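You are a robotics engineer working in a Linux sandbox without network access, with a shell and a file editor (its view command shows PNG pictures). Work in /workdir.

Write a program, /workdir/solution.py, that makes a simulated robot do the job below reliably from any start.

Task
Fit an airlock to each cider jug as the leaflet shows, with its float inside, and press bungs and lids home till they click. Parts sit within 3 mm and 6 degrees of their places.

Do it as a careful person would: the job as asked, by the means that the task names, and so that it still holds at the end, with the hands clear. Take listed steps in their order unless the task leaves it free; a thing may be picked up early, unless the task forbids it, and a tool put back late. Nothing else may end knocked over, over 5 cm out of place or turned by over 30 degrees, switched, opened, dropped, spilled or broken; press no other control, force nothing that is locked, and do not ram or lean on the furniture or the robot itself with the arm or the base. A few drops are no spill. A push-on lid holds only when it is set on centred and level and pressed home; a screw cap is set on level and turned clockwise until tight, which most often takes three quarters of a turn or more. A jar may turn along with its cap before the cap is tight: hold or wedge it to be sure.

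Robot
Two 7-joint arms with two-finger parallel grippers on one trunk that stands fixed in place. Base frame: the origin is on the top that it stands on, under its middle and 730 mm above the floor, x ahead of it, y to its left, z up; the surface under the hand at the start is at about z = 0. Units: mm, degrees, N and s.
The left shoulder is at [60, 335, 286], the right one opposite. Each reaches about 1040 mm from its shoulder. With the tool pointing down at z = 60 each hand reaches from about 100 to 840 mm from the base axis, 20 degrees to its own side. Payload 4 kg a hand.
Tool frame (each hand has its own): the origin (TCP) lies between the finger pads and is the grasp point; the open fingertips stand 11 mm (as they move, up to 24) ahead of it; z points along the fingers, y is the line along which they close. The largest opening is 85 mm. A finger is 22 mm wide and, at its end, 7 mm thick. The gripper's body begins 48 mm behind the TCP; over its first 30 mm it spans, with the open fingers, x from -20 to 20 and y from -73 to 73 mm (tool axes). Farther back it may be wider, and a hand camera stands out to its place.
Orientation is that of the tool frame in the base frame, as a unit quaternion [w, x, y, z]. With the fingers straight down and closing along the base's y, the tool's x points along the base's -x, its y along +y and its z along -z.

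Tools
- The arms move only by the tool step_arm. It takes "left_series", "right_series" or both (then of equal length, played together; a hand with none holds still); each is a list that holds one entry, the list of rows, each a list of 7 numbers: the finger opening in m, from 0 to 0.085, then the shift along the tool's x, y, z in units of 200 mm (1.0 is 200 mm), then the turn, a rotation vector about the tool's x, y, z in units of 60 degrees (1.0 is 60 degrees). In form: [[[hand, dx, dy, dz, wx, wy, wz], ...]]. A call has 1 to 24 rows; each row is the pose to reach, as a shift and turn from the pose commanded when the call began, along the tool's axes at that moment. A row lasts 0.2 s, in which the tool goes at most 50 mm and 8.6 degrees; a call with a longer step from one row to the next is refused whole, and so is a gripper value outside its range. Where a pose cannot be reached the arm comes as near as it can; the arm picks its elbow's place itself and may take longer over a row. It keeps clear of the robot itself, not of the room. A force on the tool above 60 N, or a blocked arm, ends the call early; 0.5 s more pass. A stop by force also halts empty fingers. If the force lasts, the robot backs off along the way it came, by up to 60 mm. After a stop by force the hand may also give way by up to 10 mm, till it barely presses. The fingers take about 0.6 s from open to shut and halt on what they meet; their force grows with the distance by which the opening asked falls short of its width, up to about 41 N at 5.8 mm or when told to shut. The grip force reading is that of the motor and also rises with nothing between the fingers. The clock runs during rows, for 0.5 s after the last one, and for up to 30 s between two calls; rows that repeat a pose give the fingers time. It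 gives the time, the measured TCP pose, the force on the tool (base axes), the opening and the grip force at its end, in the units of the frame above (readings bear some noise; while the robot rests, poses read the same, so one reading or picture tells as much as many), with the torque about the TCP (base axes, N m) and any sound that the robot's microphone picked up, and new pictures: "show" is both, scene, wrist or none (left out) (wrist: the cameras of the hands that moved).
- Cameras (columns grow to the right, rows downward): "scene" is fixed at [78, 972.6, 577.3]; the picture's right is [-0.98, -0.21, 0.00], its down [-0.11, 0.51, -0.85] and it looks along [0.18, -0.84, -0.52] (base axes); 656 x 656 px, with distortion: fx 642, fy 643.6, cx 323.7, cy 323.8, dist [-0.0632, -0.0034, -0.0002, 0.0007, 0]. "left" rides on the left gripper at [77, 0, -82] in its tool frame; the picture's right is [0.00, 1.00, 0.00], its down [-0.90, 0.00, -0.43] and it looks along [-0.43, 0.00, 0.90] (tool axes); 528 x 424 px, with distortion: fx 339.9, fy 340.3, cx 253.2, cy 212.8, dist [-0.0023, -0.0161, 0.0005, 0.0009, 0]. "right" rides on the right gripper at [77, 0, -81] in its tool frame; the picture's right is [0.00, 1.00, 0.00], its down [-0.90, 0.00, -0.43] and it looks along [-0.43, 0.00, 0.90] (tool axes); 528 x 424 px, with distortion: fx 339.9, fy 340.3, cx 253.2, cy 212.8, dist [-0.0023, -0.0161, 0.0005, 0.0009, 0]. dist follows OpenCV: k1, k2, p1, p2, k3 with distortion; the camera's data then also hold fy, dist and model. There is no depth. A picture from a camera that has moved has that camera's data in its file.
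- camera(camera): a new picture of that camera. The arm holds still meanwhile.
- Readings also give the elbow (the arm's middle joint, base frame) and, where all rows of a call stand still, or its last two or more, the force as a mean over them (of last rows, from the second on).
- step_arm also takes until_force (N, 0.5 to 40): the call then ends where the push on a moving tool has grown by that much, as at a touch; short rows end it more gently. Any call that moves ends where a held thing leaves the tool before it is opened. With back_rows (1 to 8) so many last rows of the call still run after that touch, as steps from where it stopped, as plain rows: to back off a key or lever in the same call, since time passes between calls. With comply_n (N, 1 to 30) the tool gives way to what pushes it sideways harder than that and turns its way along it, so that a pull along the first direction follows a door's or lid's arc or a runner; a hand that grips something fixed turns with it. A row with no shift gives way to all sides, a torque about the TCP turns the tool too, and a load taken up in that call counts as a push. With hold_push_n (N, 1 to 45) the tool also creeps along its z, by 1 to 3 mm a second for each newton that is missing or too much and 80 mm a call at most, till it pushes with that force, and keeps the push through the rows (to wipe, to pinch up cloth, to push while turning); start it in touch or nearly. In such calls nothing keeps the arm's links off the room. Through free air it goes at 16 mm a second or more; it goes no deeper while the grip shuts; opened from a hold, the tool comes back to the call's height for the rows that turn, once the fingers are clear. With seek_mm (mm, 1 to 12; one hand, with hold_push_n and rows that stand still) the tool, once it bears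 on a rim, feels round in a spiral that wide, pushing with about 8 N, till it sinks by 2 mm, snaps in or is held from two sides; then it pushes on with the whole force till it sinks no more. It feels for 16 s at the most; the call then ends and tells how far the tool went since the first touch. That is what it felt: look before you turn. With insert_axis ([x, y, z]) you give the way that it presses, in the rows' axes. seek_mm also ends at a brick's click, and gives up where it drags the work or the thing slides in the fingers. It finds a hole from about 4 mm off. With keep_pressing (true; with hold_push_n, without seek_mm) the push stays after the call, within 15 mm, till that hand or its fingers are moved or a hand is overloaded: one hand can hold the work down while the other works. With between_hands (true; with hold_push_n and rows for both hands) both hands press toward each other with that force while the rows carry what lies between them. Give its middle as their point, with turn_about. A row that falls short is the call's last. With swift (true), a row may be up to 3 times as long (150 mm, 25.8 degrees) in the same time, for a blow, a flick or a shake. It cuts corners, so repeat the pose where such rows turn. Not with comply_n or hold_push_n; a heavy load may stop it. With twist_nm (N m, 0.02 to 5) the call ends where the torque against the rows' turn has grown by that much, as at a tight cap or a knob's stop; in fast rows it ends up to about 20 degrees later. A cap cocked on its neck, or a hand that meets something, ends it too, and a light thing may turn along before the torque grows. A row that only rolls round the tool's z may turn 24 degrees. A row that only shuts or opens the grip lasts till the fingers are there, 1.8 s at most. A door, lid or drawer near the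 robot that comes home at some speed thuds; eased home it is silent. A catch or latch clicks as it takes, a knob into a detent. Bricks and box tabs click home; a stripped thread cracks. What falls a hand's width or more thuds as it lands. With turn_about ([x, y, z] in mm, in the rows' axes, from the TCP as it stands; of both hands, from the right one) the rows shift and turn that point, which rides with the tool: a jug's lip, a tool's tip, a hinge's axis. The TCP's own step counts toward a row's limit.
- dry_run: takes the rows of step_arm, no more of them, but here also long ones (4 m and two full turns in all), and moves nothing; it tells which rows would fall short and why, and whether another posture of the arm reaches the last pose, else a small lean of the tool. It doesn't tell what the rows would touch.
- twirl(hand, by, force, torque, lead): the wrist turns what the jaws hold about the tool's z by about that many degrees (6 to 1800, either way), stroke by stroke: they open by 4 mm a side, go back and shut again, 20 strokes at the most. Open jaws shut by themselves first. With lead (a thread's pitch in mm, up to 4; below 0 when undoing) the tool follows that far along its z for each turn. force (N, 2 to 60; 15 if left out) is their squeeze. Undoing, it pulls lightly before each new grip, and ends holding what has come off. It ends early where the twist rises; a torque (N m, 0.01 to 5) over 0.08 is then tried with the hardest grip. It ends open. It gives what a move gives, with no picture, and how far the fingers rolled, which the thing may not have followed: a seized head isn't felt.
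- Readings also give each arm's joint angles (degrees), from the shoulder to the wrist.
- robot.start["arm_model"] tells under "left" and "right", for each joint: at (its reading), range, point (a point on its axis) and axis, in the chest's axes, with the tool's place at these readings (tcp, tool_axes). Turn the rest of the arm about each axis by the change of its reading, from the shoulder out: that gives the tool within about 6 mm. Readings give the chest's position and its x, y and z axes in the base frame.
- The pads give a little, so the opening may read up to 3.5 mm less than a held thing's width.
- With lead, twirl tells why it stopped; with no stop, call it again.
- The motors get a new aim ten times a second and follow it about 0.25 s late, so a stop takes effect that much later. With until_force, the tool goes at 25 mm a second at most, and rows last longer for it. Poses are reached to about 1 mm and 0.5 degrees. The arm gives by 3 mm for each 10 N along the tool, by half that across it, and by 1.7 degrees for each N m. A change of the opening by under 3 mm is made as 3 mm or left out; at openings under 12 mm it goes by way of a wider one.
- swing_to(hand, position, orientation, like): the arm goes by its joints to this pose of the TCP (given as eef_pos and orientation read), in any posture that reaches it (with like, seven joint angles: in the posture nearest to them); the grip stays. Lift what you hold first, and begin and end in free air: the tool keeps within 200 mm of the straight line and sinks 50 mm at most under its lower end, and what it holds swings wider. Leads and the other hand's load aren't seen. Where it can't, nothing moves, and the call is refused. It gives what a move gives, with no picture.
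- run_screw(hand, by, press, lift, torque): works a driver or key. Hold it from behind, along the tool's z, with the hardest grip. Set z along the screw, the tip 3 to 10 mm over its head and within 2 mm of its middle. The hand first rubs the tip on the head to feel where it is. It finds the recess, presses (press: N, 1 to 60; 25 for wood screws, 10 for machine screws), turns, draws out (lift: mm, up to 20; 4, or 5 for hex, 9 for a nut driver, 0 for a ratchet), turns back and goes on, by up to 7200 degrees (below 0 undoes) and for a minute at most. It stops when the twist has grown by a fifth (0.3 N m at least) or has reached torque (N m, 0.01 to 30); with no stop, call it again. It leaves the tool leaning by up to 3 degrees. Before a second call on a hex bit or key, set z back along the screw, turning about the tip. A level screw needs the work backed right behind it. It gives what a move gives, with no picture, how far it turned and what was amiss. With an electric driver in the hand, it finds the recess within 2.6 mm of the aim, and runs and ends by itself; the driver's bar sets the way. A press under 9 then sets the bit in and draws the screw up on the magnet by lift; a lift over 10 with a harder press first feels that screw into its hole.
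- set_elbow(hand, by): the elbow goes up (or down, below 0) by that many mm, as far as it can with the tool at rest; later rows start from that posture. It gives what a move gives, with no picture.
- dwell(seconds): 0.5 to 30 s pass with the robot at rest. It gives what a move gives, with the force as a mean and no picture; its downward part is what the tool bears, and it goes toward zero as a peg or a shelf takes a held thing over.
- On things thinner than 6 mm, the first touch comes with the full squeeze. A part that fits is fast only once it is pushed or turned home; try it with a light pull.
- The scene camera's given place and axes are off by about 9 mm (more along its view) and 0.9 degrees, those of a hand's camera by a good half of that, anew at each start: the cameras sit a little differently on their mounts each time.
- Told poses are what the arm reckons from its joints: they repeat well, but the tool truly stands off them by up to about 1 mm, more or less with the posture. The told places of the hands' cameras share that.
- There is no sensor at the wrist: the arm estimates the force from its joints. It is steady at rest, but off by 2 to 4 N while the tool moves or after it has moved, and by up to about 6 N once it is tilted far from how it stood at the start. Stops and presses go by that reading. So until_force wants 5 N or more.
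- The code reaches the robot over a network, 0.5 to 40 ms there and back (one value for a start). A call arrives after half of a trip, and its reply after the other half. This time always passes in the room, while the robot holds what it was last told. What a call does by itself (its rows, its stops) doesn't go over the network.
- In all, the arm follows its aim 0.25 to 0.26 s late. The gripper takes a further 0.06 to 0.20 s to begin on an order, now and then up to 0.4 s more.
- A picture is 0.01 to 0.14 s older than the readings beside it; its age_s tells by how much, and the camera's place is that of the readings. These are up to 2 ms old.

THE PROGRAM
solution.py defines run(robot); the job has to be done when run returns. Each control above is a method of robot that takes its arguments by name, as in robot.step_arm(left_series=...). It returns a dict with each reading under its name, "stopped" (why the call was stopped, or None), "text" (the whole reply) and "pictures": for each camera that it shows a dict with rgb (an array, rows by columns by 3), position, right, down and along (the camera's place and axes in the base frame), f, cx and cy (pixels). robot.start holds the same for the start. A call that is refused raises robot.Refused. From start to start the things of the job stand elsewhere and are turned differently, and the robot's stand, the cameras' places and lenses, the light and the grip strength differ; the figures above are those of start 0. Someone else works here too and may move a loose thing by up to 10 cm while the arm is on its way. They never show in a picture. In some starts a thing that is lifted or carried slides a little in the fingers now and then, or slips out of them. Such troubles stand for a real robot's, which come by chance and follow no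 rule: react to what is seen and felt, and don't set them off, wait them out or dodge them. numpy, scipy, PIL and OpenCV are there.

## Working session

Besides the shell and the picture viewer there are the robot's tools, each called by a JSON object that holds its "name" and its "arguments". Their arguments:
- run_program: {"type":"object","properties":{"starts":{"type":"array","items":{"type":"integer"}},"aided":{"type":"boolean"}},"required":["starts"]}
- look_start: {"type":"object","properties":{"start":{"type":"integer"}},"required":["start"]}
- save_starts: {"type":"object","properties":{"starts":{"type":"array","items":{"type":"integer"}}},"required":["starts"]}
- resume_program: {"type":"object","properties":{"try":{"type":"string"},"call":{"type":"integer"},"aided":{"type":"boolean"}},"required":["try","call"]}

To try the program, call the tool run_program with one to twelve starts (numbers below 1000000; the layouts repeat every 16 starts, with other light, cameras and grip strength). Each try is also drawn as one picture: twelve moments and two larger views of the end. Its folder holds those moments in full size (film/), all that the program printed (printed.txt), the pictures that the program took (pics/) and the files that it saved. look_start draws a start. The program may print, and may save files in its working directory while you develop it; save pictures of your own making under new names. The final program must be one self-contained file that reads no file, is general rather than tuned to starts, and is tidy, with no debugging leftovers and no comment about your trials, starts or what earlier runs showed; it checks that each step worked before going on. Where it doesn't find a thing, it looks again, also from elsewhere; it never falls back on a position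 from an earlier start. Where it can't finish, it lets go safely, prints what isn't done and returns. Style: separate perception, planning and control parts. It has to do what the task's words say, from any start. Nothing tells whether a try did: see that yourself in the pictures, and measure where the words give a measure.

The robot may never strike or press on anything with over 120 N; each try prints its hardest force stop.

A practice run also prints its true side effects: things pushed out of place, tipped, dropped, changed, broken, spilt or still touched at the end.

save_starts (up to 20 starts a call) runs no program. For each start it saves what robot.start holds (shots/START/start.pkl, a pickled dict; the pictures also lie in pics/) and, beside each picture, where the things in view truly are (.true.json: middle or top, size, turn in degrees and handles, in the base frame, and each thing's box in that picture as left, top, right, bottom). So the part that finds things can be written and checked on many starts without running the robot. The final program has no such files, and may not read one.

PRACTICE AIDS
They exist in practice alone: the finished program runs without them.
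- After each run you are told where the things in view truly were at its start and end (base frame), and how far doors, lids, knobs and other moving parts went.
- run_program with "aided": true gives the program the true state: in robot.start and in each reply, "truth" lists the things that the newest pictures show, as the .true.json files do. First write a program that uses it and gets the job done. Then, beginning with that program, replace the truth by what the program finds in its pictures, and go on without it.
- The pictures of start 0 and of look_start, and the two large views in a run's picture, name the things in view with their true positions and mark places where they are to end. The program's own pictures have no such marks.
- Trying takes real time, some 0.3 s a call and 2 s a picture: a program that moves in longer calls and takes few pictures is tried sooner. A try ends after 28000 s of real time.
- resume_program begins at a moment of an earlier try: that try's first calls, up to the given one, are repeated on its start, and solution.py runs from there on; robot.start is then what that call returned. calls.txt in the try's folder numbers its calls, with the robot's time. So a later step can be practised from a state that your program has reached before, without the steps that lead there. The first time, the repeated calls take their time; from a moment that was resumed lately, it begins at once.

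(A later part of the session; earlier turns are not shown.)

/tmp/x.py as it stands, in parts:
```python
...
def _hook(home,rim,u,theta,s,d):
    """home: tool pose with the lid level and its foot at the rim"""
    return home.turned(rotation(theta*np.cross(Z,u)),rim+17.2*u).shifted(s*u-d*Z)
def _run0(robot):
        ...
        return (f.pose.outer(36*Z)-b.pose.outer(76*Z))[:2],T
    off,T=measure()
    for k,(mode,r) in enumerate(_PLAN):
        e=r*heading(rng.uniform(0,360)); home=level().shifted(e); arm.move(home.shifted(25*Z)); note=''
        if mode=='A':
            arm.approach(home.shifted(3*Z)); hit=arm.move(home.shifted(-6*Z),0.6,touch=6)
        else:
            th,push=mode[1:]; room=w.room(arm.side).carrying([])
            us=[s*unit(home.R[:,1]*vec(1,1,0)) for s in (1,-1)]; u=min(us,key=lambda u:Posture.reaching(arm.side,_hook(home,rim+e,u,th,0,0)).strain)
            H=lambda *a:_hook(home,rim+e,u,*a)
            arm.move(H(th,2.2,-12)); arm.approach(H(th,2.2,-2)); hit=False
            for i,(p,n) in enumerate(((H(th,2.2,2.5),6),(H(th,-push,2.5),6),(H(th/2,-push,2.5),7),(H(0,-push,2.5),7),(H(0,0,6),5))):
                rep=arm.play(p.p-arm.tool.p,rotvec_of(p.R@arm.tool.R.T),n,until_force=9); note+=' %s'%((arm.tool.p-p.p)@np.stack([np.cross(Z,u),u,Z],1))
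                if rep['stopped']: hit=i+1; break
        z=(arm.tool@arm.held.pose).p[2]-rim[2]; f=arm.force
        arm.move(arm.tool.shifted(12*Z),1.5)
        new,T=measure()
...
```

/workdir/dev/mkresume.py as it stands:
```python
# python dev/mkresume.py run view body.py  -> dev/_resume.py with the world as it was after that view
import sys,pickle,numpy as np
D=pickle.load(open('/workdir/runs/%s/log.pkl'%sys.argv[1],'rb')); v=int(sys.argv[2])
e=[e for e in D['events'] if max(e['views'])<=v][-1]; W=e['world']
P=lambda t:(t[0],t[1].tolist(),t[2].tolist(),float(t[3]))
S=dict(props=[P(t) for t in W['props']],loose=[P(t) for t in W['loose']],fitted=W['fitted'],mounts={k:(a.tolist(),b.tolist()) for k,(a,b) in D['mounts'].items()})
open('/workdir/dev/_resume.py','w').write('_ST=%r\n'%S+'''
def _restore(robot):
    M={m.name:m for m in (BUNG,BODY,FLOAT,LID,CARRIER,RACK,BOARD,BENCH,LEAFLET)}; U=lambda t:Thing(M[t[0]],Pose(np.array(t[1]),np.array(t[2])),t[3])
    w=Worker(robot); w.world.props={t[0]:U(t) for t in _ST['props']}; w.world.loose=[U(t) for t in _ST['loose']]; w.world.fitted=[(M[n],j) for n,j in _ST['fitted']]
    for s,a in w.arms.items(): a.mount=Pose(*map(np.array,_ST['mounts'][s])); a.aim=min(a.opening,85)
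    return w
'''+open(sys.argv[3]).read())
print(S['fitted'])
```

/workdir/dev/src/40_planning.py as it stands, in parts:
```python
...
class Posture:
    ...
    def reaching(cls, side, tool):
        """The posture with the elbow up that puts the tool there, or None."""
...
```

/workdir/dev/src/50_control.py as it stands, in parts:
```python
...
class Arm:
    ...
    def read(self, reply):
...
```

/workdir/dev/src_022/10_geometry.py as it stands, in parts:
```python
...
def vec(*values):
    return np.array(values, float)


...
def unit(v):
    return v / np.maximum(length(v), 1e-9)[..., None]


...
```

```bash
cd /workdir && cat dev/src/40_planning.py
```

```text
# ======================================================================================
# Planning: the arms' postures, the room that they need, and routes
# ======================================================================================

UPPER_ARM, FOREARM, WRIST = 420.8, 314.4, 309.5
FINGERS_DOWN = np.diag([-1.0, 1, -1])
JOINTS_LEAST = vec(-150, -50, -170, 14, -165, 14, -168)
JOINTS_MOST = vec(150, 110, 170, 143.5, 165, 114, 168)
EASE_LEAST = vec(40, 15, 10, 25, 40, 16, 20)
EASE_MOST = vec(75, 15, 10, 12, 40, 12, 20)
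SWING_MARGIN = 25.0
HIGHEST_RISE = 520.0
SWING_HEIGHT = 120.0    # over any loose part, wherever it may have been put


@dataclass(frozen=True, eq=False)
class Posture:
    side: str
    joints: np.ndarray
    elbow: np.ndarray
    tool: Pose

    @classmethod
    def of(cls, side, joints):
        s = SIDES[side]
        upper = Rotation.from_euler("ZYZ", joints[:3] * vec(-s, 1, s), degrees=True).as_matrix()
        fore = upper @ rotation(joints[3] * Y)
        hand = fore @ Rotation.from_euler("ZYZ", joints[4:] * vec(s, 1, s) + vec(0, 0, 180),
                                          degrees=True).as_matrix()
        elbow = shoulder(side) + UPPER_ARM * upper[:, 2]
        return cls(side, joints, elbow,
                   Pose(elbow + FOREARM * fore[:, 2] + WRIST * hand[:, 2], hand))

    @classmethod
    def reaching(cls, side, tool):
        """The posture with the elbow up that puts the tool there, or None."""
        s, wrist = SIDES[side], tool.p - WRIST * tool.z - shoulder(side)
        cosine = (wrist @ wrist - UPPER_ARM ** 2 - FOREARM ** 2) / (2 * UPPER_ARM * FOREARM)
        if abs(cosine) >= 1:
            return None
        bend, swing = np.arccos(cosine), np.arctan2(wrist[1], wrist[0])
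        lean = (np.arctan2(length(wrist[:2]), wrist[2])
                - np.arctan2(FOREARM * np.sin(bend), UPPER_ARM + FOREARM * cosine))
        hand = Rotation.from_euler("ZY", [swing, lean + bend]).as_matrix().T @ tool.R
        joints = np.degrees([-s * swing, lean, 0, bend, s * np.arctan2(hand[1, 2], hand[0, 2]),
                             np.arccos(np.clip(hand[2, 2], -1, 1)),
                             s * np.arctan2(-hand[2, 1], hand[2, 0])])
        if np.any(joints < JOINTS_LEAST) or np.any(joints > JOINTS_MOST):
            return None
        upper = np.sin(lean) * heading(np.degrees(swing)) + np.cos(lean) * Z
        return cls(side, joints, shoulder(side) + UPPER_ARM * upper, tool)

    @property
    def strain(self):
        """0 with all joints well within their ranges, and 0.5 for each that is at its end."""
        spare = np.minimum((self.joints - JOINTS_LEAST) / EASE_LEAST,
                           (JOINTS_MOST - self.joints) / EASE_MOST)
        return 0.5 * float(np.sum(np.maximum(0, 1 - spare) ** 2))

    @property
    def bones(self):
        """The ends of the upper arm, the forearm and the wrist."""
        wrist = self.tool.p - WRIST * self.tool.z
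        return ((self.elbow + 0.6 * (shoulder(self.side) - self.elbow), self.elbow),
                (self.elbow, wrist), (wrist, self.tool.p - 220 * self.tool.z))

    def solids(self, opening):
        limbs = [cylinder(52, (-40, length(b - a) + 40)).placed(Pose(a, axes_along(b - a)))
                 for a, b in self.bones]
        return limbs + [solid.placed(self.tool) for solid in hand_solids(opening)]

    def effort(self, other):
        """What it costs to go from here to another posture."""
        return 0.0012 * float(np.abs(self.joints - other.joints).max())

    def towards(self, other, share):
        return Posture.of(self.side, self.joints + share * (other.joints - self.joints))


def hub(posture):
    """An easy posture high over the table, with the same roll of the hand."""
    return Posture.of(posture.side, vec(0, 5, 0, 85, 0, 80, posture.joints[6]))


def parked(side):
    s = SIDES[side]
    return Posture.reaching(side, Pose(vec(230, s * 640, 430),
                                       rotation((s * 60 - 180) * Z) @ FINGERS_DOWN))


@cache
def hand_skin(opening):
    """Points all over the hand, and the margin that each one needs."""
    points = np.vstack([solid.skin(6 if solid.half.max() < 20 else 13)
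                        for solid in hand_solids(opening)])
    return points, np.interp(points[:, 2] - fingertip(opening), (-110, -38, -12), (4, 2, 0.8))


def poses_along(path, spacing):
    poses = [path[0]]
    for a, b in zip(path, path[1:]):
        n = max(1, int(np.ceil(length(b.p - a.p) / spacing)))
        turn = rotvec_of(b.R @ a.R.T)
        poses += [Pose(a.p + (b.p - a.p) * k / n, rotation(turn * k / n) @ a.R)
                  for k in range(1, n + 1)]
    return poses


class Room:
    """One arm, with the solids that it carries, among the solids that it has to keep clear of."""

    NEAR = 30.0

    def __init__(self, now, things, load=(), margin=SWING_MARGIN):
        self.now, self.side, self.things, self.load = now, now.side, list(things), list(load)
        self.margin = margin
        solids = [TABLE, *FIXTURES, *things]
        columns = zip(*((s.pose.p, s.pose.R, s.half, s.round) for s in solids))
        self.centres, self.turns, self.halves, self.rounded = map(np.array, columns)
        self.tops = self.centres[:, 2] + np.sum(np.abs(self.turns[:, 2]) * self.halves, axis=1)
        self.load_skin = np.vstack([np.zeros((0, 3)), *(solid.skin(6) for solid in load)])

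    def among(self, more):
        return Room(self.now, self.things + more, self.load)

    def carrying(self, load):
        return Room(self.now, self.things, load)

    def with_less_margin(self):
        return Room(self.now, self.things, self.load, self.margin / 3)

    def distances(self, points, which=slice(None)):
        local = (points - self.centres[which, None]) @ self.turns[which]
        return solid_distance(local, self.halves[which, None], self.rounded[which, None])

    def gaps(self, posture, opening):
        """For each solid, how much room is left beyond the margins (up to NEAR)."""
        limbs = [a + np.outer(np.arange(n + 1) / n, b - a)
                 for (a, b), n in zip(posture.bones, (4, 6, 2))]
        cores = posture.tool.outer(np.outer((40, -20, -80, -150), Z))
        rough = self.distances(np.vstack([cores, *limbs]))
        gaps = np.minimum(rough[:, len(cores):].min(axis=1) - 62, self.NEAR)
        near = (rough[:, :len(cores)] - vec(62, 85, 110, 115)).min(axis=1) < self.NEAR
        skin, margins = hand_skin(round(opening))
        fine = self.distances(posture.tool.outer(np.vstack([skin, self.load_skin])), near)
        fine -= np.r_[margins, np.ones(len(self.load_skin))]
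        gaps[near] = np.minimum(gaps[near], fine.min(axis=1))
        return gaps

    def crowding(self, path, opening, at=None):
        """How tight it is on straight moves through these tool poses; inf if they can't be made.

        Being close to the floor doesn't count, nor to what is stacked at the place of work.
        """
        postures = [Posture.reaching(self.side, tool) for tool in poses_along(path, 22)]
        if not all(postures) or any(np.abs(a.joints - b.joints).max() > 25
                                    for a, b in zip(postures, postures[1:])):
            return np.inf
        least = np.inf
        for posture in postures:
            least = np.minimum(least, self.gaps(posture, opening))
            if least.min() < 0:
                return np.inf
        counts = self.tops > BOARD_Z + 3
        if at is not None:
            counts &= length(self.centres[:, :2] - at[:2]) > 10
        return (0.8 * float(np.sum(np.maximum(0, 1 - least[counts] / 11) ** 2))
                + 0.5 * max(posture.strain for posture in postures))

    def is_open(self, posture, opening):
        """Whether the arm is in free air."""
        points = np.vstack([hand_skin(round(opening))[0], self.load_skin])
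        return (posture.tool.outer(points)[:, 2].min() > SWING_HEIGHT
                and self.gaps(posture, opening).min() > self.margin)

    def can_swing(self, a, b, opening):
        count = int(np.abs(a.joints - b.joints) @ vec(1, 1, 1, 1, 0.5, 0.5, 0.15) / 3) + 2
        order = sorted(np.linspace(0, 1, count + 1)[1:-1], key=lambda share: abs(share - 0.5))
        return all(self.is_open(a.towards(b, share), opening) for share in order)

    def open_above(self, posture, opening):
        """The postures in free air that lie straight above this one, or at it."""
        for rise in (0, 20, 40, 65, 90, 115, 145, 175, 210, 250, 310):
            if rise and posture.tool.p[2] + rise > HIGHEST_RISE:
                return
            above = Posture.reaching(self.side, posture.tool.shifted(rise * Z)) if rise else posture
            if above and self.is_open(above, opening):
                yield above
            elif rise and (above is None or self.gaps(above, opening).min() < 0):
                return

    def leads_out(self, posture, opening):
        return self.is_open(posture, opening) and self.can_swing(posture, hub(posture), opening)

    def way_out(self, posture, opening):
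        """The lowest posture above this one from which the arm can swing to its hub, or None."""
        return next((above for above in self.open_above(posture, opening)
                     if self.leads_out(above, opening)), None)

    def access(self, tool, opening):
        """0 if the arm can come down to this pose from its hub, else inf."""
        posture = Posture.reaching(self.side, tool)
        return 0.0 if posture and self.way_out(posture, opening) else np.inf

    def route(self, goal, opening):
        """The postures to swing through: the arm rises to the first, and sinks from the last.

        The lowest route is taken; None if there is none.
        """
        ends = sorted(product(self.open_above(self.now, opening), self.open_above(goal, opening)),
                      key=lambda pair: pair[0].tool.p[2] + pair[1].tool.p[2])
        for a, b in ends:
            if self.can_swing(a, b, opening):
                return [a, b]
        a, b = self.way_out(self.now, opening), self.way_out(goal, opening)
        if a and b and self.can_swing(hub(a), hub(b), opening):
            return [a, hub(a), hub(b), b]
        return None


@dataclass(frozen=True, eq=False)
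class Choice:
    """A posture for a step, the fingers' opening on the way there, and what speaks against it."""
    cost: float
    posture: Posture
    opening: float

    @property
    def tool(self):
        return self.posture.tool


def choices(room, tools, opening, cost=lambda tool: 0.0):
    """Those of the tool poses that the arm reaches, with the costs that are quick to tell."""
    postures = filter(None, (Posture.reaching(room.side, tool) for tool in tools))
    return [Choice(cost(p.tool) + 0.5 * p.strain + room.now.effort(p), p, opening)
            for p in postures]


def cheapest(options, *further_costs, indifference=0.08):
    """The best option, if any; the further costs are only worked out where they can matter."""
    best, least = None, np.inf
    for option in sorted(options, key=lambda option: option.cost):
        cost = option.cost
        if cost > least - indifference:
            break
        for further_cost in further_costs:
            cost += further_cost(option) if cost < least else 0
        if cost < least:
            best, least = replace(option, cost=cost), cost
    return best


def cost_of(option):
    return option.cost if option else np.inf


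def spun(frame, step=15):
    """The frame at all its turns about its own z."""
    return [frame @ Pose(ZERO, rotation(turn * Z)) for turn in np.arange(0, 360, step)]


# ======================================================================================
# Planning: where to look from
# ======================================================================================

# For each arm: where the camera stands, the spot of the table that it looks at, and its roll.
SURVEY = {
    "left": (((300, 640, 420), (330, 600), -20), ((470, 600, 500), (400, 580), -120),
             ((480, 470, 420), (360, 480), -210), ((400, 400, 540), (380, 420), -270),
             ((480, 300, 420), (370, 320), -190), ((340, 200, 480), (380, 240), -100),
             ((460, 80, 420), (340, 120), -250)),
    "right": (((300, 220, 440), (330, 200), -30), ((460, 100, 520), (380, 100), -120),
              ((470, -40, 420), (330, -60), -200), ((300, -120, 540), (320, -100), -260),
              ((460, -240, 420), (320, -240), -170), ((360, -400, 500), (300, -370), -90),
              ((420, -560, 420), (290, -480), -250))}
UNSEEN = box((130, 800), (-800, 900), (0, 270))


def station(eye, target, roll):
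    """The tool's pose that puts the camera at the eye, looking at the target."""
    return Pose(eye, axes_along(target - eye, heading(roll + 90))) @ CAMERA_MOUNT.inverse()


def survey_postures(side):
    return [Posture.reaching(side, station(vec(*eye), vec(*spot, 0), roll))
            for eye, spot, roll in SURVEY[side]]


def in_sight(points, tool, solids):
    """Which points the camera would show with the tool at this pose."""
    camera = tool @ CAMERA_MOUNT
    local = camera.inner(points)
    seen = np.all(np.abs(local[:, :2]) < local[:, 2:] * vec(0.68, 0.53), axis=1)
    rays, distance = unit(points - camera.p), length(points - camera.p)
    for solid in solids:
        seen &= solid.entry(camera.p, rays) > distance
    return seen


def plan_looks_around(room, target, screens, distance, tilts, opening, count):
    """Postures that show the target from different sides, in the order to go through them."""
    options = []
    for tilt, yaw in product(tilts, range(0, 360, 30)):
        eye = target + distance * leaning(tilt, yaw)
        if all(solid.entry(eye, unit(target - eye)) > distance - 25 for solid in screens):
            options += choices(room, [station(eye, target, roll) for roll in range(0, 360, 30)],
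                               opening)
    chosen, sights, last = [], [], room.now

    def sight(option):
        return (option.tool @ CAMERA_MOUNT).z

    def cost(option):
        spread = min((angle_between(sight(option), other) for other in sights), default=90)
        return option.posture.strain + 2 * last.effort(option.posture) - min(spread, 60) / 60

    for _ in range(count):
        best = cheapest([replace(option, cost=cost(option)) for option in options],
                        lambda option: 0 if room.leads_out(option.posture, opening) else np.inf)
        if best is None:
            break
        last = best.posture
        chosen.append(last)
        sights.append(sight(best))
    return chosen


def plan_close_looks(room, hover, mouth, opening):
    """Two tool poses near the hover that show the mouth, past the fingers and their load."""
    rim = mouth + ring(17, 0, spacing=7).points
    across = unit(hover.R[:, 1] * vec(1, 1, 0))
    tools = [hover.shifted(a * across + b * np.cross(across, Z) + c * Z)
             for a, b, c in product((-65, -35, 0, 35, 65), (-110, -75, -45, 0, 45, 75, 110),
< truncated lines 335-353 >
...irst, second) if option]


# ======================================================================================
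# Planning: grasps, and how each part gets to its jug
# ======================================================================================

@dataclass(frozen=True)
class Handling:
    """How a kind of part is taken and set in."""
    from_top: tuple     # how far the pads may reach along it, from its top
    from_foot: tuple    # and from its foot
    mouth_z: float      # the height of the opening that it goes into
    finger_z: float     # the lowest that the fingers may go there
    loose: float        # how far above its seat it rests until it is pressed home; 0 if it isn't
    gap: float          # how far above that it is let go; below 0 where it is felt to rest
    play: float         # the step in which it is tried to one side when it doesn't go in
    squeeze: float      # how far under its width the fingers are sent


HANDLING = {BUNG: Handling((11.5, 18), (12,), NECK_Z, NECK_Z + 2.0, 1.0, -1.5, 1.5, 6.5),
            BODY: Handling((28, 40, 52), (26, 56), 165.0, 172.0, 0.0, -1.5, 1.5, 4.0),
            FLOAT: Handling((11, 16, 22), (13, 19), 223.0, 225.0, 0.0, 0.0, 1.5, 4.0),
            LID: Handling((10.5,), (10.5,), 223.0, 205.0, 1.0, 2.0, 1.0, 4.0)}
LEANS = (0, 10, -10, 20, -20, 30, -30, 45, -45, 60, -60, 75, -75, 82, -82, 90, -90)
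BACK_OFF = 65.0
HOVER = 25.0
OVER_CUP = 40.0     # from a float's top
RELEASE_GAP = 10.0


@dataclass(frozen=True, eq=False)
class Grasp:
    cost: float
    tool: Pose      # in the part's frame
    width: float
    skew: tuple = (0, 0, 0)     # a turn of the open hand, which the part follows as it closes

    @property
    def is_lengthwise(self):
        return abs(self.tool.R[2, 1]) > 0.5

    @property
    def lean(self):
        """The angle to the part's top; below 0 where the camera would hang under the hand."""
        return float(np.degrees(np.arctan2(self.tool.R[2, 0], -self.tool.R[2, 2])))


@cache
def pinches_across(shape, from_top):
    """Grasps across a part, the hand coming from one end and leaning by up to a right angle."""
    heights = np.arange(0.25, shape.height, 0.5)
    radii = np.interp(heights, *np.array(shape.profile).T[::-1])
    end = Pose(shape.height * Z) if from_top else Pose(ZERO, rotation(180 * Y))
    reaches = HANDLING[shape].from_top if from_top else HANDLING[shape].from_foot
    found = []
    for (rank, reach), lean in product(enumerate(reaches), LEANS):
        radius = radii[np.abs(heights - end.p[2]) < reach].max()
        tip, turn = fingertip(2 * radius), rotation(lean * Y) @ FINGERS_DOWN
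        for depth in (3, 7) if lean else (7,):
            pinch = depth * -turn[2, 2] + PAD_HALF_WIDTH * abs(turn[2, 0]) - reach
            tool = end @ Pose(pinch * Z - (tip - depth) * turn[:, 2], turn)
            axis = tool.inner(np.outer(heights[radii > radius - 0.3], Z))
            contact = 0.5 * np.sum((np.abs(axis[:, 0]) < PAD_HALF_WIDTH - 1.5)
                                   & (axis[:, 2] < tip - 1.5))
            if contact >= 4:
                found.append(Grasp(0.1 * bool(lean) + 0.01 * abs(lean) + 0.15 * rank
                                   + 0.07 * max(0, 8 - contact) + 0.03 * (7 - depth),
                                   tool, 2 * radius))
    return sorted(found, key=lambda grasp: grasp.cost)


@cache
def pinches_of_ends(shape):
    """Grasps along a part; if it is too long for the hand, along its wide end, past its stem."""
    width, beside = shape.height, -2.0
    if width > WIDE_OPEN - 20:
        width, beside = 2 * shape.solids[0].half[2], shape.solids[1].half[0] + 2.5
    tcp = vec(beside + fingertip(width), 0, shape.height - width / 2)
    return [Grasp(2.0 + abs(aside) / 20, Pose(tcp + aside * Y, axes_along(-X, way * Y)), width)
            for aside, way in product((0, 5, -5), (1, -1))]


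@cache
def skew_pinches(shape):
    """Grasps for tight spots: the usual ones, a little to one side and askew."""
    random, found = np.random.default_rng(0), []
    across = [*pinches_across(shape, True), *pinches_across(shape, False)]
    for usual in (pinches_of_ends(shape), across) * 150:
        grasp = usual[random.integers(len(usual))]
        shift = random.uniform((-4, 0, -2), (4, 0, 0))
        skew = random.uniform(-1, 1, 3) * vec(12 * grasp.is_lengthwise, 0, 22)
        found.append(Grasp(length(skew) / 20 + length(shift) / 10, grasp.tool @ Pose(shift),
                           grasp.width, tuple(skew)))
    return found


def backed_off(tool):
    return tool.shifted(-BACK_OFF * tool.z)


def lifted(tool, part, room):
    """Where the tool goes after a grasp. An upright part goes straight up, as it may stand in
    a hole, but drifts away from anything tall that it stands against."""
    if part.pose.z[2] < 0.98:
        return backed_off(tool)
    skin = part.solids[0].skin(6) + BACK_OFF * Z
    drifts = [ZERO, *(10 * heading(yaw) for yaw in range(0, 360, 45))]
    drift = max(drifts, key=lambda drift: min(room.distances(skin + drift).min(), 6))
    return tool.shifted(BACK_OFF * Z + drift)


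def plan_pick(room, part, grasp, steepest=65):
    """The best of the turns about the part at which this grasp can be made."""
    frame = Pose(part.pose.p, axes_along(part.pose.z, Z if abs(part.pose.z[2]) < 0.99 else X))
    hand = grasp.tool @ Pose(ZERO, rotation(grasp.skew))
    tools = [pose @ hand for pose in spun(frame, 15 if abs(frame.z[2]) > 0.5 else 7.5)]
    tools = [tool for tool in tools if angle_between(tool.z, -Z) <= steepest]
    options = choices(room, tools, grasp.width + 18,
                      lambda tool: 0.8 * (angle_between(tool.z, -Z) / steepest) ** 2)
    options += [replace(option, cost=option.cost + 0.2, opening=grasp.width + 8)
                for option in options]
    around, loaded = room.among(part.solids), room.carrying(held_solids(part.model, grasp))
    return cheapest(
        options,
        lambda o: around.crowding([o.tool, backed_off(o.tool)], o.opening),
        lambda o: 0.3 * room.crowding([o.tool, lifted(o.tool, part, room)], grasp.width),
        lambda o: around.access(backed_off(o.tool), o.opening),
        lambda o: loaded.access(lifted(o.tool, part, room), grasp.width))


def held_solids(shape, grasp):
    return Thing(shape, grasp.tool.inverse()).solids


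def release_height(shape, grasp):
    """How low the part's foot can be brought in its seat while it is held like this."""
    pads = np.array([(x, 0, fingertip(grasp.width) - back)
                     for x in (-PAD_HALF_WIDTH, PAD_HALF_WIDTH) for back in (0, 20)])
    handling = HANDLING[shape]
    return max(SEAT_Z[shape] + handling.loose,
               handling.finger_z - grasp.tool.outer(pads)[:, 2].min())


def hover_over(release, shape, grasp):
    """The tool's pose that holds the part a little above the mouth of its seat."""
    return release.shifted((HANDLING[shape].mouth_z + HOVER - release_height(shape, grasp)) * Z)


def plan_place(room, seat, grasp):
    """The best of the turns about a seat at which the part can be let go there."""
    shape = seat.model
    foot_z = release_height(shape, grasp)
    if foot_z > HANDLING[shape].mouth_z - 3 or grasp.is_lengthwise or not -40 < grasp.lean < 100:
        return None
    frame = Pose(vec(*seat.pose.p[:2], foot_z), seat.pose.R)
    options = choices(room, [pose @ grasp.tool for pose in spun(frame)], grasp.width + RELEASE_GAP)
    loaded = room.carrying(held_solids(shape, grasp))
    return cheapest(
        options,
        lambda o: room.crowding([o.tool, o.tool.shifted(BACK_OFF * Z)], o.opening, at=frame.p),
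        lambda o: loaded.access(hover_over(o.tool, shape, grasp), grasp.width))


@dataclass(frozen=True, eq=False)
class Errand:
    """A part to fetch: with which arm and grasp, and for which jug."""
    cost: float
    part: Thing
    side: str
    grasp: Grasp
    jug: int


class Errands:
    """The ways in which the parts of one shape can get to the open jugs.

    room_for(side, part) gives an arm's room, without that part.
    """

    def __init__(self, world, shape, room_for):
        self.shape, self.parts, self.jugs = shape, world.loose_parts(shape), world.open_jugs(shape)
        room = cache(room_for)
        self.pick = cache(lambda side, part, grasp: plan_pick(room(side, part), part, grasp))
        self.place = cache(lambda side, jug, grasp: plan_place(room(side, None),
                                                               world.seated(shape, jug), grasp))

    def best(self, part, jug, grasps, extra, *costs):
        return cheapest([Errand(grasp.cost + extra, part, side, grasp, jug)
                         for grasp, side in product(grasps, SIDES)],
                        *costs, lambda e: cost_of(self.pick(e.side, e.part, e.grasp)),
                        indifference=0.15)

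    def direct(self, part, jug):
        """The hand that picks the part up sets it in."""
        return self.best(part, jug, pinches_across(self.shape, True), 0,
                         lambda e: cost_of(self.place(e.side, e.jug, e.grasp)))

    def roundabout(self, part, jug):
        """The part is taken as it can be, to be handed over or laid in the open."""
        by_foot = [*pinches_across(self.shape, False), *pinches_of_ends(self.shape)]
        usual = min(self.best(part, jug, by_foot, 5 + (jug == 0)),
                    self.best(part, jug, pinches_across(self.shape, True), 7), key=cost_of)
        return usual or self.best(part, jug, skew_pinches(self.shape), 15)

    def is_handy(self, part):
        return any(self.direct(part, jug) for jug in self.jugs)

    def first(self):
        """The next errand, chosen so that the other parts are left jugs that suit them."""
        table = {pair: self.direct(*pair) or self.roundabout(*pair)
                 for pair in product(self.parts, self.jugs)}
        rounds = [[table[pair] for pair in zip(self.parts, order)]
                  for order in permutations(self.jugs)]
        easiest = min(rounds, key=lambda errands: sum(min(cost_of(e), 50) for e in errands))
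        return min(easiest, key=cost_of)


def placing_grasps(room, seats):
    """The best few grasps with which this arm could set a part into one of the seats."""
    return [grasp for grasp in pinches_across(seats[0].model, True)[:12]
            if any(plan_place(room, seat, grasp) for seat in seats)]


def plan_taking(room, part, grasps):
    """The first of the grasps with which a part can be taken from the other hand, and the pick."""
    picks = ((grasp, plan_pick(room, part, grasp, steepest=120)) for grasp in grasps)
    return next(((grasp, pick) for grasp, pick in picks if pick), None)


def plan_offer(room, held, opening, taker_room, grasps):
    """Where to hold a part out so that the other hand can take it with one of the grasps."""
    top = held.pose.outer((held.model.height + 10) * Z)
    if not grasps or clearance(top, hand_solids(opening)) < 8:
        return None
    s = SIDES[room.side]
    frames = [Pose(vec(380, y, 400), axes_along(leaning(tilt, yaw)))
              for y, tilt, yaw in product((0, 120 * s), (90, 50), (-90 * s, -115 * s))]
    tools = [pose @ held.pose.inverse() for frame in frames for pose in spun(frame, 30)]

    def taking_cost(option):
        taking = plan_taking(taker_room.among(option.posture.solids(opening)),
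                             Thing(held.model, option.tool @ held.pose), grasps)
        return max(0.0, taking[0].cost + taking[1].cost - 1.5) if taking else np.inf

    return cheapest(choices(room, tools, opening),
                    lambda o: 0 if room.leads_out(o.posture, opening) else np.inf,
                    lambda o: room.crowding([o.tool, backed_off(o.tool)], opening), taking_cost)


def plan_press(room, seat):
    """The shut fingertips, straight down on the top of a part in its seat."""
    top = Pose(seat.pose.outer(seat.model.height * Z))
    tips = [Pose(ZERO, rotation(lean * Y) @ FINGERS_DOWN)
            @ Pose(-vec(-np.sign(lean) * PAD_HALF_WIDTH, 0, fingertip(0))) for lean in (0, 8, -8)]
    return cheapest(
        choices(room, [pose @ tip for pose, tip in product(spun(top), tips)], 0.0,
                lambda tool: angle_between(tool.z, -Z) / 8),
        lambda o: room.crowding([o.tool.shifted(2 * Z), o.tool.shifted(40 * Z)], 0.0, at=top.p),
        lambda o: 0 if Posture.reaching(room.side, o.tool.shifted(-15 * Z)) else 2,
        lambda o: room.access(o.tool.shifted(HOVER * Z), 0.0))


def plan_touch(room, seat):
    """One fingertip on the top of a float in this seat, and the other one outside the cup."""
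    top, opening = Pose(seat + FLOAT.height * Z), 30.0
    tip = Pose(ZERO, FINGERS_DOWN) @ Pose(-vec(0, opening / 2 + 4.5, fingertip(opening)))
    return cheapest(
        choices(room, [pose @ tip for pose in spun(top)], opening),
        lambda o: room.crowding([o.tool.shifted(18 * Z), o.tool.shifted(OVER_CUP * Z)], opening,
                                at=top.p),
        lambda o: 0 if Posture.reaching(room.side, o.tool.shifted(-8 * Z)) else np.inf,
        lambda o: room.access(o.tool.shifted(OVER_CUP * Z), opening))


def plan_set_down(room, held, opening, spots, is_handy):
    """The best of these spots, with the part just above it and tilted as it will come to rest.

    It is turned so that is_handy(part) holds, if that can be.
    """
    def awkwardness(turn):
        tilt = angle_between(turn @ held.pose.z, Z)
        return angle_between(turn[:, 2], -Z) / 120 + min(
            min(abs(tilt - rest) / 15, 2) + rest / 180 for rest in RESTING_TILTS[held.model])

    turns = [FINGERS_DOWN @ rotation(lean * Y) for lean in range(-60, 61, 2)]
    opened, empty = min(opening + RELEASE_GAP, WIDE_OPEN), room.carrying([])
    skin = np.vstack([hand_skin(round(opening))[0], room.load_skin])
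    free = clearance(spots + 5 * Z, [*FIXTURES, *room.things])
    costs = np.maximum(0, 140 - free) / 40 + length(spots - vec(350, 0, 0)) / 700

    def best_spot(yaw):
        options = []
        for i, turn in product(np.argsort(costs)[:50], (min(turns, key=awkwardness), FINGERS_DOWN)):
            tool = Pose(spots[i] + (1.5 - (skin @ turn[2]).min()) * Z, rotation(yaw * Z) @ turn)
            options += choices(room, [tool], opened, lambda tool: costs[i] + awkwardness(turn))
        return cheapest(options, lambda o: empty.crowding([o.tool, backed_off(o.tool)], opened),
                        lambda o: room.access(backed_off(o.tool), opening))

    return cheapest(filter(None, map(best_spot, range(0, 360, 45))),
                    lambda o: 0 if is_handy(Thing(held.model, o.tool @ held.pose)) else 2)


def search_pattern(step):
    """Offsets to try in turn: none, then one step to each side, then a little more diagonally."""
    return [ZERO, *(step * heading(yaw) for yaw in (0, 180, 90, 270)),
            *(1.5 * step * heading(yaw) for yaw in (45, 225, 135, 315))]
```

```bash
cd /workdir && export OMP_NUM_THREADS=1 OPENBLAS_NUM_THREADS=1 && python - <<'E'
s=open('dev/x_lid.py').read()
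a="""us=[s*unit(home.R[:,1]*vec(1,1,0)) for s in (1,-1)]; u=min(us,key=lambda u:Posture.reaching(arm.side,_hook(home,rim+e,u,th,0,0)).strain)"""
b="""us=[s*unit(home.R[:,1]*vec(1,1,0)) for s in (1,-1)]; st=lambda u:(lambda p:p.strain if p else 99)(Posture.reaching(arm.side,_hook(home,rim+e,u,th,0,0))); u=min(us,key=st); note=' u %s strain %.2f'%(u@home.R,st(u))"""
assert a in s
open('dev/x_lid.py','w').write(s.replace(a,b))
E
(echo "_JUG,_SEED=0,1; _PLAN=[(('B',12,0.8),r) for r in (0,0.5,0.8,1.0,1.2,1.4,1.6,1.2,1.0,0.8)]+[('A',r) for r in (0,0.5,0.8,1.0,1.2,1.4,1.6,1.2,1.0,0.8)]"; cat dev/x_lid.py) > /tmp/x.py; python dev/mkresume.py 023_start130 113 /tmp/x.py && python dev/build.py dev dev/_resume.py; cat dev/src/35_world.py
```

```text
[('bung', 100), ('bung', 0), ('bung', -100), ('body', 100), ('body', 0), ('body', -100), ('float', 0), ('float', 100), ('float', -100)]
# ======================================================================================
# Perception: close views, and what is known of the work
# ======================================================================================

ORDER = (BUNG, BODY, FLOAT, LID)
SEAT_Z = {BUNG: 138.0, BODY: 133.0, FLOAT: 173.0, LID: 214.0}
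LEAST_CLOSE_SUPPORT = 0.3
FAIR_MARGIN, SURE_MARGIN = 0.07, 0.15       # over the least support of a part's shape
STANDS = ("carrier", "rack", "board")


def refit(part, views, slack, screens, limit=5.0):
    """The part as close views show it; None if it isn't within the limit of where it should be."""
    how = dict(pivot=part.model.middle, screens=screens)
    seen = best_fit(part.model, [part.pose], views, slack, 6, **how)
    if length(seen.middle - part.middle) > 2.5:
        seen = best_fit(part.model, [seen.pose], views, slack, 6, **how)
    there = (seen.score > LEAST_CLOSE_SUPPORT and length(seen.middle - part.middle) < limit
             and colour_share(seen, views, screens) > 0.2)
    return seen if there else None


def find_in_hand(held, views):
    """The held part in the tool's frame; between flat pads it can only slide and swing.

    One camera tells distance poorly, so a slide is believed only if it fits clearly better.
    """
    views = [view.from_the_hand() for view in views]
    model, opening = held.model, views[0].opening
    if model is BUNG and opening > 1.6 * BUNG.radius:
        model = Squeezed(BUNG, vec(1, (opening + 0.3) / (2 * BUNG.radius), 1))
    pads = (fingertip(opening) - 8) * Z
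    pivot, sliding = held.pose.inner(pads), (3, 0.2, 3, 0.3, 4, 0.3)
    poses = [held.pose.turned(rotation(swing * Y), pads).shifted(vec(x, 0, z))
             for x, z, swing in product((0, -4, 4), (0, -4, 4, 8), (0, -12, 12))]
    rough = sorted((best_fit(model, [pose], views[-1:], sliding, 6, pivot=pivot) for pose in poses),
                   key=lambda thing: -thing.score)
    slid = best_fit(model, [thing.pose for thing in rough[:3]], views, sliding, 4, pivot=pivot)
    kept = best_fit(model, [held.pose], views, (1.5, 0.2, 0.2, 0.3, 0.5, 0.3), 4, pivot=pivot)
    seen = replace(kept if kept.score > slid.score - 0.14 else slid, model=held.model)
    if model is FLOAT and any(ratio < 0.13 for _, ratio in end_lightness(seen, 1, views)):
        seen = upside_down(seen)    # in the fingers' shade a hollow end is black
    return seen if seen.score > LEAST_CLOSE_SUPPORT else None


def is_gone(prop, views, screens):
    """Whether the views show enough of a prop's place to tell that it isn't there."""
    shown = sum(len(visible_curves(prop.model, prop.pose, view, screens).look) for view in views)
    if shown < 0.5 * len(prop.model.curves.look):
        return False
    seen = best_fit(prop.model, [prop.pose], views, (2, 2, 1.5, 0, 0, 0.5), 4, screens=screens)
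    points = prop.model.curves.points
    shifts = (seen.pose.outer(points) - prop.pose.outer(points))[:, :2]
    return seen.score < LEAST_PROP_SUPPORT or length(shifts).max() > 3.5


def is_same(old, new):
    return length(old.middle - new.middle) < 4 and abs(old.pose.z @ new.pose.z) > 0.98


def needs_inspection(part):
    """Whether a loose part lies askew or was seen poorly, and so wants a closer look."""
    plain = part.pose.z[2] > 0.98 and part.score > LEAST_SUPPORT[part.model] + SURE_MARGIN
    return not (plain or part.inspected)


class World:
    """The props, the loose parts, and which parts each jug has got."""

    def __init__(self):
        self.props = {}
        self.loose = []
        self.fitted = []    # (shape, jug)

    def seated(self, shape, jug):
        return Thing(shape, self.props["carrier"].pose @ Pose(vec(jug, 0, SEAT_Z[shape])))

    def fitted_parts(self):
        return [self.seated(shape, jug) for shape, jug in self.fitted]

    def loose_parts(self, shape):
        return [part for part in self.loose if part.model is shape]

    def open_jugs(self, shape):
        return [jug for jug in JUGS if (shape, jug) not in self.fitted]

    def fixed_solids(self):
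        return solids_of([*self.props.values(), *self.fitted_parts()])

    def solids(self, but=None):
        things = (*self.props.values(), *self.fitted_parts(), *self.loose)
        return solids_of(thing for thing in things if thing is not but)

    def table_spots(self):
        """Spots among the work or close beside it, and so well in from the table's edges."""
        spots = np.array([(x, y, 0.0) for x in range(150, 600, 30) for y in range(-750, 900, 30)])
        stands = [self.props[name].pose.p for name in STANDS if name in self.props]
        return spots[length(spots[:, None] - stands).min(axis=1) < 250]

    def update(self, views, x=TABLE_X, y=TABLE_Y, held=None):
        """Take in what the views show of this part of the table, while a shape may be held."""
        plan = Plan(views, np.clip(x, *TABLE_X), np.clip(y, *TABLE_Y))
        self.update_props(plan)
        for shape in ORDER:
            known = self.loose_parts(shape)
            self.loose = [part for part in self.loose if part not in known]
            wanted = len(self.open_jugs(shape)) - (shape is held)
            if wanted:
                solids = [*self.solids(), *FIXTURES]
                unseen = [part for part in known
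                          if len(nearest_views(part.middle, views, solids, 2)) < 2]
                found = find_parts(shape, plan, solids + solids_of(unseen),
                                   [part for part in known if part not in unseen])
                found = [next((old for old in known if old.inspected and is_same(old, part)), part)
                         for part in found]
                self.loose += sorted(unseen + found, key=lambda part: -part.score)[:wanted]

    def note_inspected(self, place):
        """What close views of this place didn't bear out isn't there."""
        for part in [part for part in self.loose if length((part.middle - place)[:2]) < 40]:
            part.inspected = True
            if part.score < LEAST_SUPPORT[part.model] + FAIR_MARGIN:
                self.loose.remove(part)

    def update_props(self, plan):
        gone = [name for name, prop in self.props.items() if name in STANDS
                and is_gone(prop, plan.views, self.solids(but=prop))]
        if gone or not self.is_known:
            for name, prop in find_props(plan).items():
                old = self.props.get(name)
                if old and name == "carrier" and old.pose.R[:, 0] @ prop.pose.R[:, 0] < 0:
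                    prop.pose = prop.pose.turned(rotation(180 * Z), prop.pose.p)
                if old is None or name in gone:
                    self.props[name] = prop

    @property
    def is_known(self):
        return "carrier" in self.props and "leaflet" in self.props

    def screens_for(self, jug):
        return solids_of(self.seated(*fit) for fit in self.fitted if fit[1] != jug)

    def find_seat(self, shape, jug, views):
        """Where close views put the foot of this shape in a jug; None if they don't show it.

        The carrier's known place follows what is seen.
        """
        carrier, screens = self.props["carrier"], self.screens_for(jug)
        if shape is BUNG:
            seen = best_fit(CARRIER, [carrier.pose], views, LEVEL, 6, screens=screens)
            if seen.score < LEAST_PROP_SUPPORT:
                return None
            seat = seen.pose.outer(vec(jug, 0, SEAT_Z[BUNG]))
        else:
            base = BUNG if shape is BODY else BODY
            seen = refit(self.seated(base, jug), views, (1.5, 1.5, 1, 1, 1, 0), screens)
            if seen is None:
                return None
            top = seen.pose.outer(base.height * Z)
            seat = top + (SEAT_Z[shape] - SEAT_Z[base] - base.height) * Z
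        carrier.pose = carrier.pose.shifted((seat - self.seated(shape, jug).pose.p) * vec(1, 1, 0))
        return seat

    def find_seated(self, shape, jug, views):
        """The part that the views show in this seat, or None. A float hides the cup's tube."""
        seen = refit(self.seated(shape, jug), views, (2, 2, 1.5, 1.5, 1.5, 0),
                     self.screens_for(jug) + self.props["carrier"].solids, limit=5.5)
        if seen and shape is FLOAT:
            tube = best_fit(TUBE, [self.seated(BODY, jug).pose], views, (1, 1, 0.5, 0, 0, 0), 3)
            return seen if seen.score > tube.score and colour_share(seen, views) > 0.75 else None
        return seen if seen and angle_between(seen.pose.z, Z) < 6 else None
```

{"name": "resume_program", "arguments": {"try": "023_start130", "call": 564, "aided": true}}

```text
start 130: the program ran to its end; ended at 1521 s after 228 calls; force stops 0; side effects: cider lid2 is still touched; picture: runs/026_start130/film.png
truly, at the start (base frame, mm): cider carrier middle [329.0, 236.0, 76.0], turned -88.0 degrees; airlock body middle [429.0, 474.0, 45.0], turned -149.0 degrees; airlock float middle [264.0, 570.0, 27.0], turned -93.0 degrees; airlock body middle [340.0, 510.0, 58.0], turned -93.0 degrees; airlock float middle [438.0, 622.0, 18.0], turned 132.0 degrees; airlock body middle [436.0, 532.0, 45.0], turned 76.0 degrees; airlock float middle [257.0, 460.0, 27.0], turned -93.0 degrees; bored bung middle [255.0, 0.0, 23.0], turned -89.0 degrees; airlock lid middle [350.0, 2.0, 15.0], turned -89.0 degrees; bored bung middle [292.0, -54.0, 23.0], turned -89.0 degrees; airlock lid middle [387.0, -52.0, 15.0], turned -89.0 degrees; bored bung middle [195.0, -71.0, 17.0], turned -62.0 degrees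; airlock lid middle [332.0, -144.0, 13.0], turned 35.0 degrees; airlock leaflet middle [588.0, 217.0, 133.0], turned -85.0 degrees; bung board middle [317.0, -54.0, 5.0], turned -89.0 degrees; airlock board middle [320.0, 512.0, 23.0], turned -93.0 degrees
truly, at the end (base frame, mm): cider carrier middle [329.0, 236.0, 76.0], turned -88.0 degrees; airlock body middle [332.0, 135.0, 178.0], turned -162.0 degrees; airlock float middle [327.0, 235.0, 191.0], turned 171.0 degrees; airlock body middle [326.0, 336.0, 178.0], turned -152.0 degrees; airlock float middle [329.0, 135.0, 191.0], turned -47.0 degrees; airlock body middle [329.0, 236.0, 178.0], turned 10.0 degrees; airlock float middle [326.0, 335.0, 191.0], turned -111.0 degrees; bored bung middle [329.0, 236.0, 152.0], turned -52.0 degrees; bored bung middle [327.0, 336.0, 152.0], turned -76.0 degrees; airlock lid middle [354.0, 223.0, 258.0], turned -114.0 degrees; bored bung middle [332.0, 136.0, 152.0], turned -7.0 degrees; airlock lid middle [332.0, -144.0, 13.0], turned 35.0 degrees; airlock leaflet middle [588.0, 217.0, 133.0], turned -85.0 degrees; bung board middle [317.0, -54.0, 5.0], turned -89.0 degrees; airlock board middle [320.0, 512.0, 23.0], turned -93.0 degrees
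.8) e [0. 0.] hit False z -7.1 f [ 1.4 -1.6 -1.8] float [-0.7 -0.1] moved 1.0 [([329.0, 235.0, 191.0], 0)]
1249 CYC ('B', 12, 0.8) e [-0.5  0.1] hit False z -7.1 f [ 0.5  0.1 -1.4] float [-0.7 -0.4] moved 0.3 [([329.0, 235.0, 191.0], 0)]
1267 CYC ('B', 12, 0.8) e [-0.1  0.8] hit False z -5.3 f [ 0.8 -0.3 -1. ] float [-1.5 -0.5] moved 0.8 [([329.0, 235.0, 191.0], 0)]
1286 CYC ('B', 12, 0.8) e [-1.   0.2] hit False z -5.6 f [-0.1 -1.  -0.5] float [-0.8 -1.2] moved 1.0 [([330.0, 234.0, 191.0], 0)]
1305 CYC ('B', 12, 0.8) e [0.9 0.8] hit False z -7.6 f [-1.5 -1.2  1.4] float [ 0.2 -2.9] moved 2.0 [([329.0, 233.0, 191.0], 0)]
1324 CYC ('B', 12, 0.8) e [ 1.4 -0. ] hit False z -3.7 f [ 0.9 -2.   5.2] float [ 0.  -2.8] moved 0.3 [([329.0, 233.0, 191.0], 0)]
1342 CYC ('B', 12, 0.8) e [-1.3 -0.9] hit False z -6.1 f [0.  2.1 0.6] float [ 1.8 -2.2] moved 1.9 [([331.0, 233.0, 191.0], 2)]
1362 CYC ('B', 12, 0.8) e [1.1 0.1] hit False z -6.5 f [1.3 0.1 0.2] float [-2.4 -0.8] moved 4.5 [([327.0, 235.0, 191.0], 0)]
1380 CYC ('B', 12, 0.8) e [ 0.7 -0.7] hit False z -4.9 f [-0.8  0.9 -1.4] float [-2.9 -0.9] moved 0.5 [([326.0, 234.0, 191.0], 1)]
1398 CYC ('B', 12, 0.8) e [-0.6  0.5] hit False z -6.2 f [-0.2 -0.2 -1.1] float [-1.4  1. ] moved 2.4 [([329.0, 236.0, 191.0], 0)]
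1410 CYC A e [0. 0.] hit False z -5.7 f [ 0.5 -1.4 -1. ] float [-1.2  1.5] moved 0.5 [([329.0, 236.0, 191.0], 0)]
1422 CYC A e [ 0.3 -0.3] hit False z -6.0 f [-1.1 -0.6 -1.1] float [-1.9  0.5] moved 1.2 [([328.0, 236.0, 191.0], 0)]
1435 CYC A e [0.6 0.4] hit False z -5.8 f [0.3 0.  0.5] float [-1.7  0.7] moved 0.3 [([328.0, 236.0, 191.0], 0)]
1447 CYC A e [-0.6 -0.7] hit False z -6.3 f [ 0.1  0.4 -1.9] float [-1.5 -1.1] moved 1.9 [([329.0, 234.0, 191.0], 0)]
1459 CYC A e [0.8 0.8] hit True z -0.6 f [ 0.2 -2.1 -0.3] float [-1.1 -1.4] moved 0.5 [([329.0, 234.0, 191.0], 0)]
1472 CYC A e [ 1.3 -0.3] hit False z -6.0 f [-0.1 -2.  -1. ] float [-3.3 -1.2] moved 2.1 [([326.0, 235.0, 191.0], 4)]
1483 CYC A e [-0.3  1.6] hit True z 0.8 f [0.4 0.3 0.9] float [-3.2 -1.1] moved 0.0 [([326.0, 235.0, 191.0], 4)]
1496 CYC A e [1.1 0.1] hit False z -5.4 f [ 0.6  0.4 -0.6] float [-3.1 -1. ] moved 0.2 [([326.0, 235.0, 191.0], 4)]
1508 CYC A e [0.2 1. ] hit True z 0.1 f [1.3 0.3 0.9] float [-3.3 -1.3] moved 0.3 [([326.0, 235.0, 191.0], 4)]
1520 CYC A e [0.4 0.7] hit False z -5.6 f [ 0.3 -1.3  0.7] float [-3.1 -1.1] moved 0.2 [([327.0, 235.0, 191.0], 3)]
1520 VERDICT BAD !!li:116/38/t2 !!li:28/38/t2 !!fl:4/0/t2 !!li:90/38/t2
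```

```bash
cd /workdir && export OMP_NUM_THREADS=1 OPENBLAS_NUM_THREADS=1 && cat dev/t57.py && python dev/t57.py 'runs/02[23]_*' 2>&1 | cut -c1-260 | head -80; grep -A1 CYC runs/026_start130/log.txt | grep -v CYC | cut -c1-200 | head -12
```

```text
import pickle,glob,sys,re,numpy as np
for d in sorted(glob.glob('/workdir/runs/'+sys.argv[1])):
    D=pickle.load(open(d+'/log.pkl','rb')); hist={}
    for i,l in enumerate(D['views']):
        T=l['truth']; c=[t for t in T if t['name']=='cider carrier']
        if not c: continue
        c=c[0]; ax=np.array([np.cos(np.radians(c['yaw'])),np.sin(np.radians(c['yaw']))])
        for t in T:
            if t['name']=='airlock float' and 187<t['centre'][2]<194:
                p=np.array(t['centre'][:2]); j=int(round((p-c['centre'][:2])@ax/100))
                b=[u for u in T if u['name']=='airlock body' and np.hypot(*(p-u['centre'][:2]))<10]
                if b: hist.setdefault(j,[]).append((tuple((p-b[0]['centre'][:2]).astype(int).tolist()),t['tilt']))
    s=''
    for j,h in sorted(hist.items()):
        u=[h[0]]+[b for a,b in zip(h,h[1:]) if a!=b]
        s+=' | '+'>'.join('%d,%d'%o+('t%d'%t if t else '') for o,t in (u if len(u)<5 else u[:2]+u[-2:]))
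    txt=open(d+'/log.txt').read(); k=txt.find('ERRAND lid'); miss=[]
    for part in txt[k:].split('   seat ')[1:]:
        seg=part.split('lowered')[0]; m=re.search(r'lowered: foot \[([^\]]*)\]',part)
        miss.append('%d(%s)'%(seg.count('stopped stopped'),' '.join(m.group(1).split()) if m else ''))
    print(d[-12:],s,'   LIDS',' '.join(miss))
     u [ 0. -1. -0.] strain 0.00 [-0.4  0.7 -0.2] [ 0.8 -0.6  0.1] [-0.  -0.5  0.7] [-0.   0.6  0.3] [-0.2 -0.1 -1.1]
--
     u [ 0. -1. -0.] strain 0.00 [ 0.2  0.2 -0.8] [ 0.  -0.5  0.2] [ 0.5  0.6 -0.2] [-0.6 -0.5  0.7] [ 0.4 -0.4 -1.1]
--
     u [ 0. -1. -0.] strain 0.00 [-0.3  0.7  0.6] [-0.3 -0.6  0.1] [ 0.1 -0.1  0.3] [-0.   0.6 -1.2] [-0.1 -0.3  0.7]
--
     u [ 0. -1. -0.] strain 0.00 [0.5 0.3 0. ] [-0.5 -0.1 -0.5] [-0.  -0.3  0.3] [-0.   0.9 -0.2] [ 0.1 -0.7  0.4]
--
     u [ 0. -1. -0.] strain 0.00 [ 0.5  0.8 -0.3] [ 0.6 -0.6 -0.1] [-0.2  0.3  1.2] [-0.1 -0.   1.9] [-0.  -0.1 -1.6]
--
     u [ 0. -1. -0.] strain 0.00 [ 0.5  0.3 -0.2] [ 0.2 -0.3  0.3] [-0.1  0.3  0.4] [0.3 0.4 1.1] [-0.2 -0.5  2.3]
--
```

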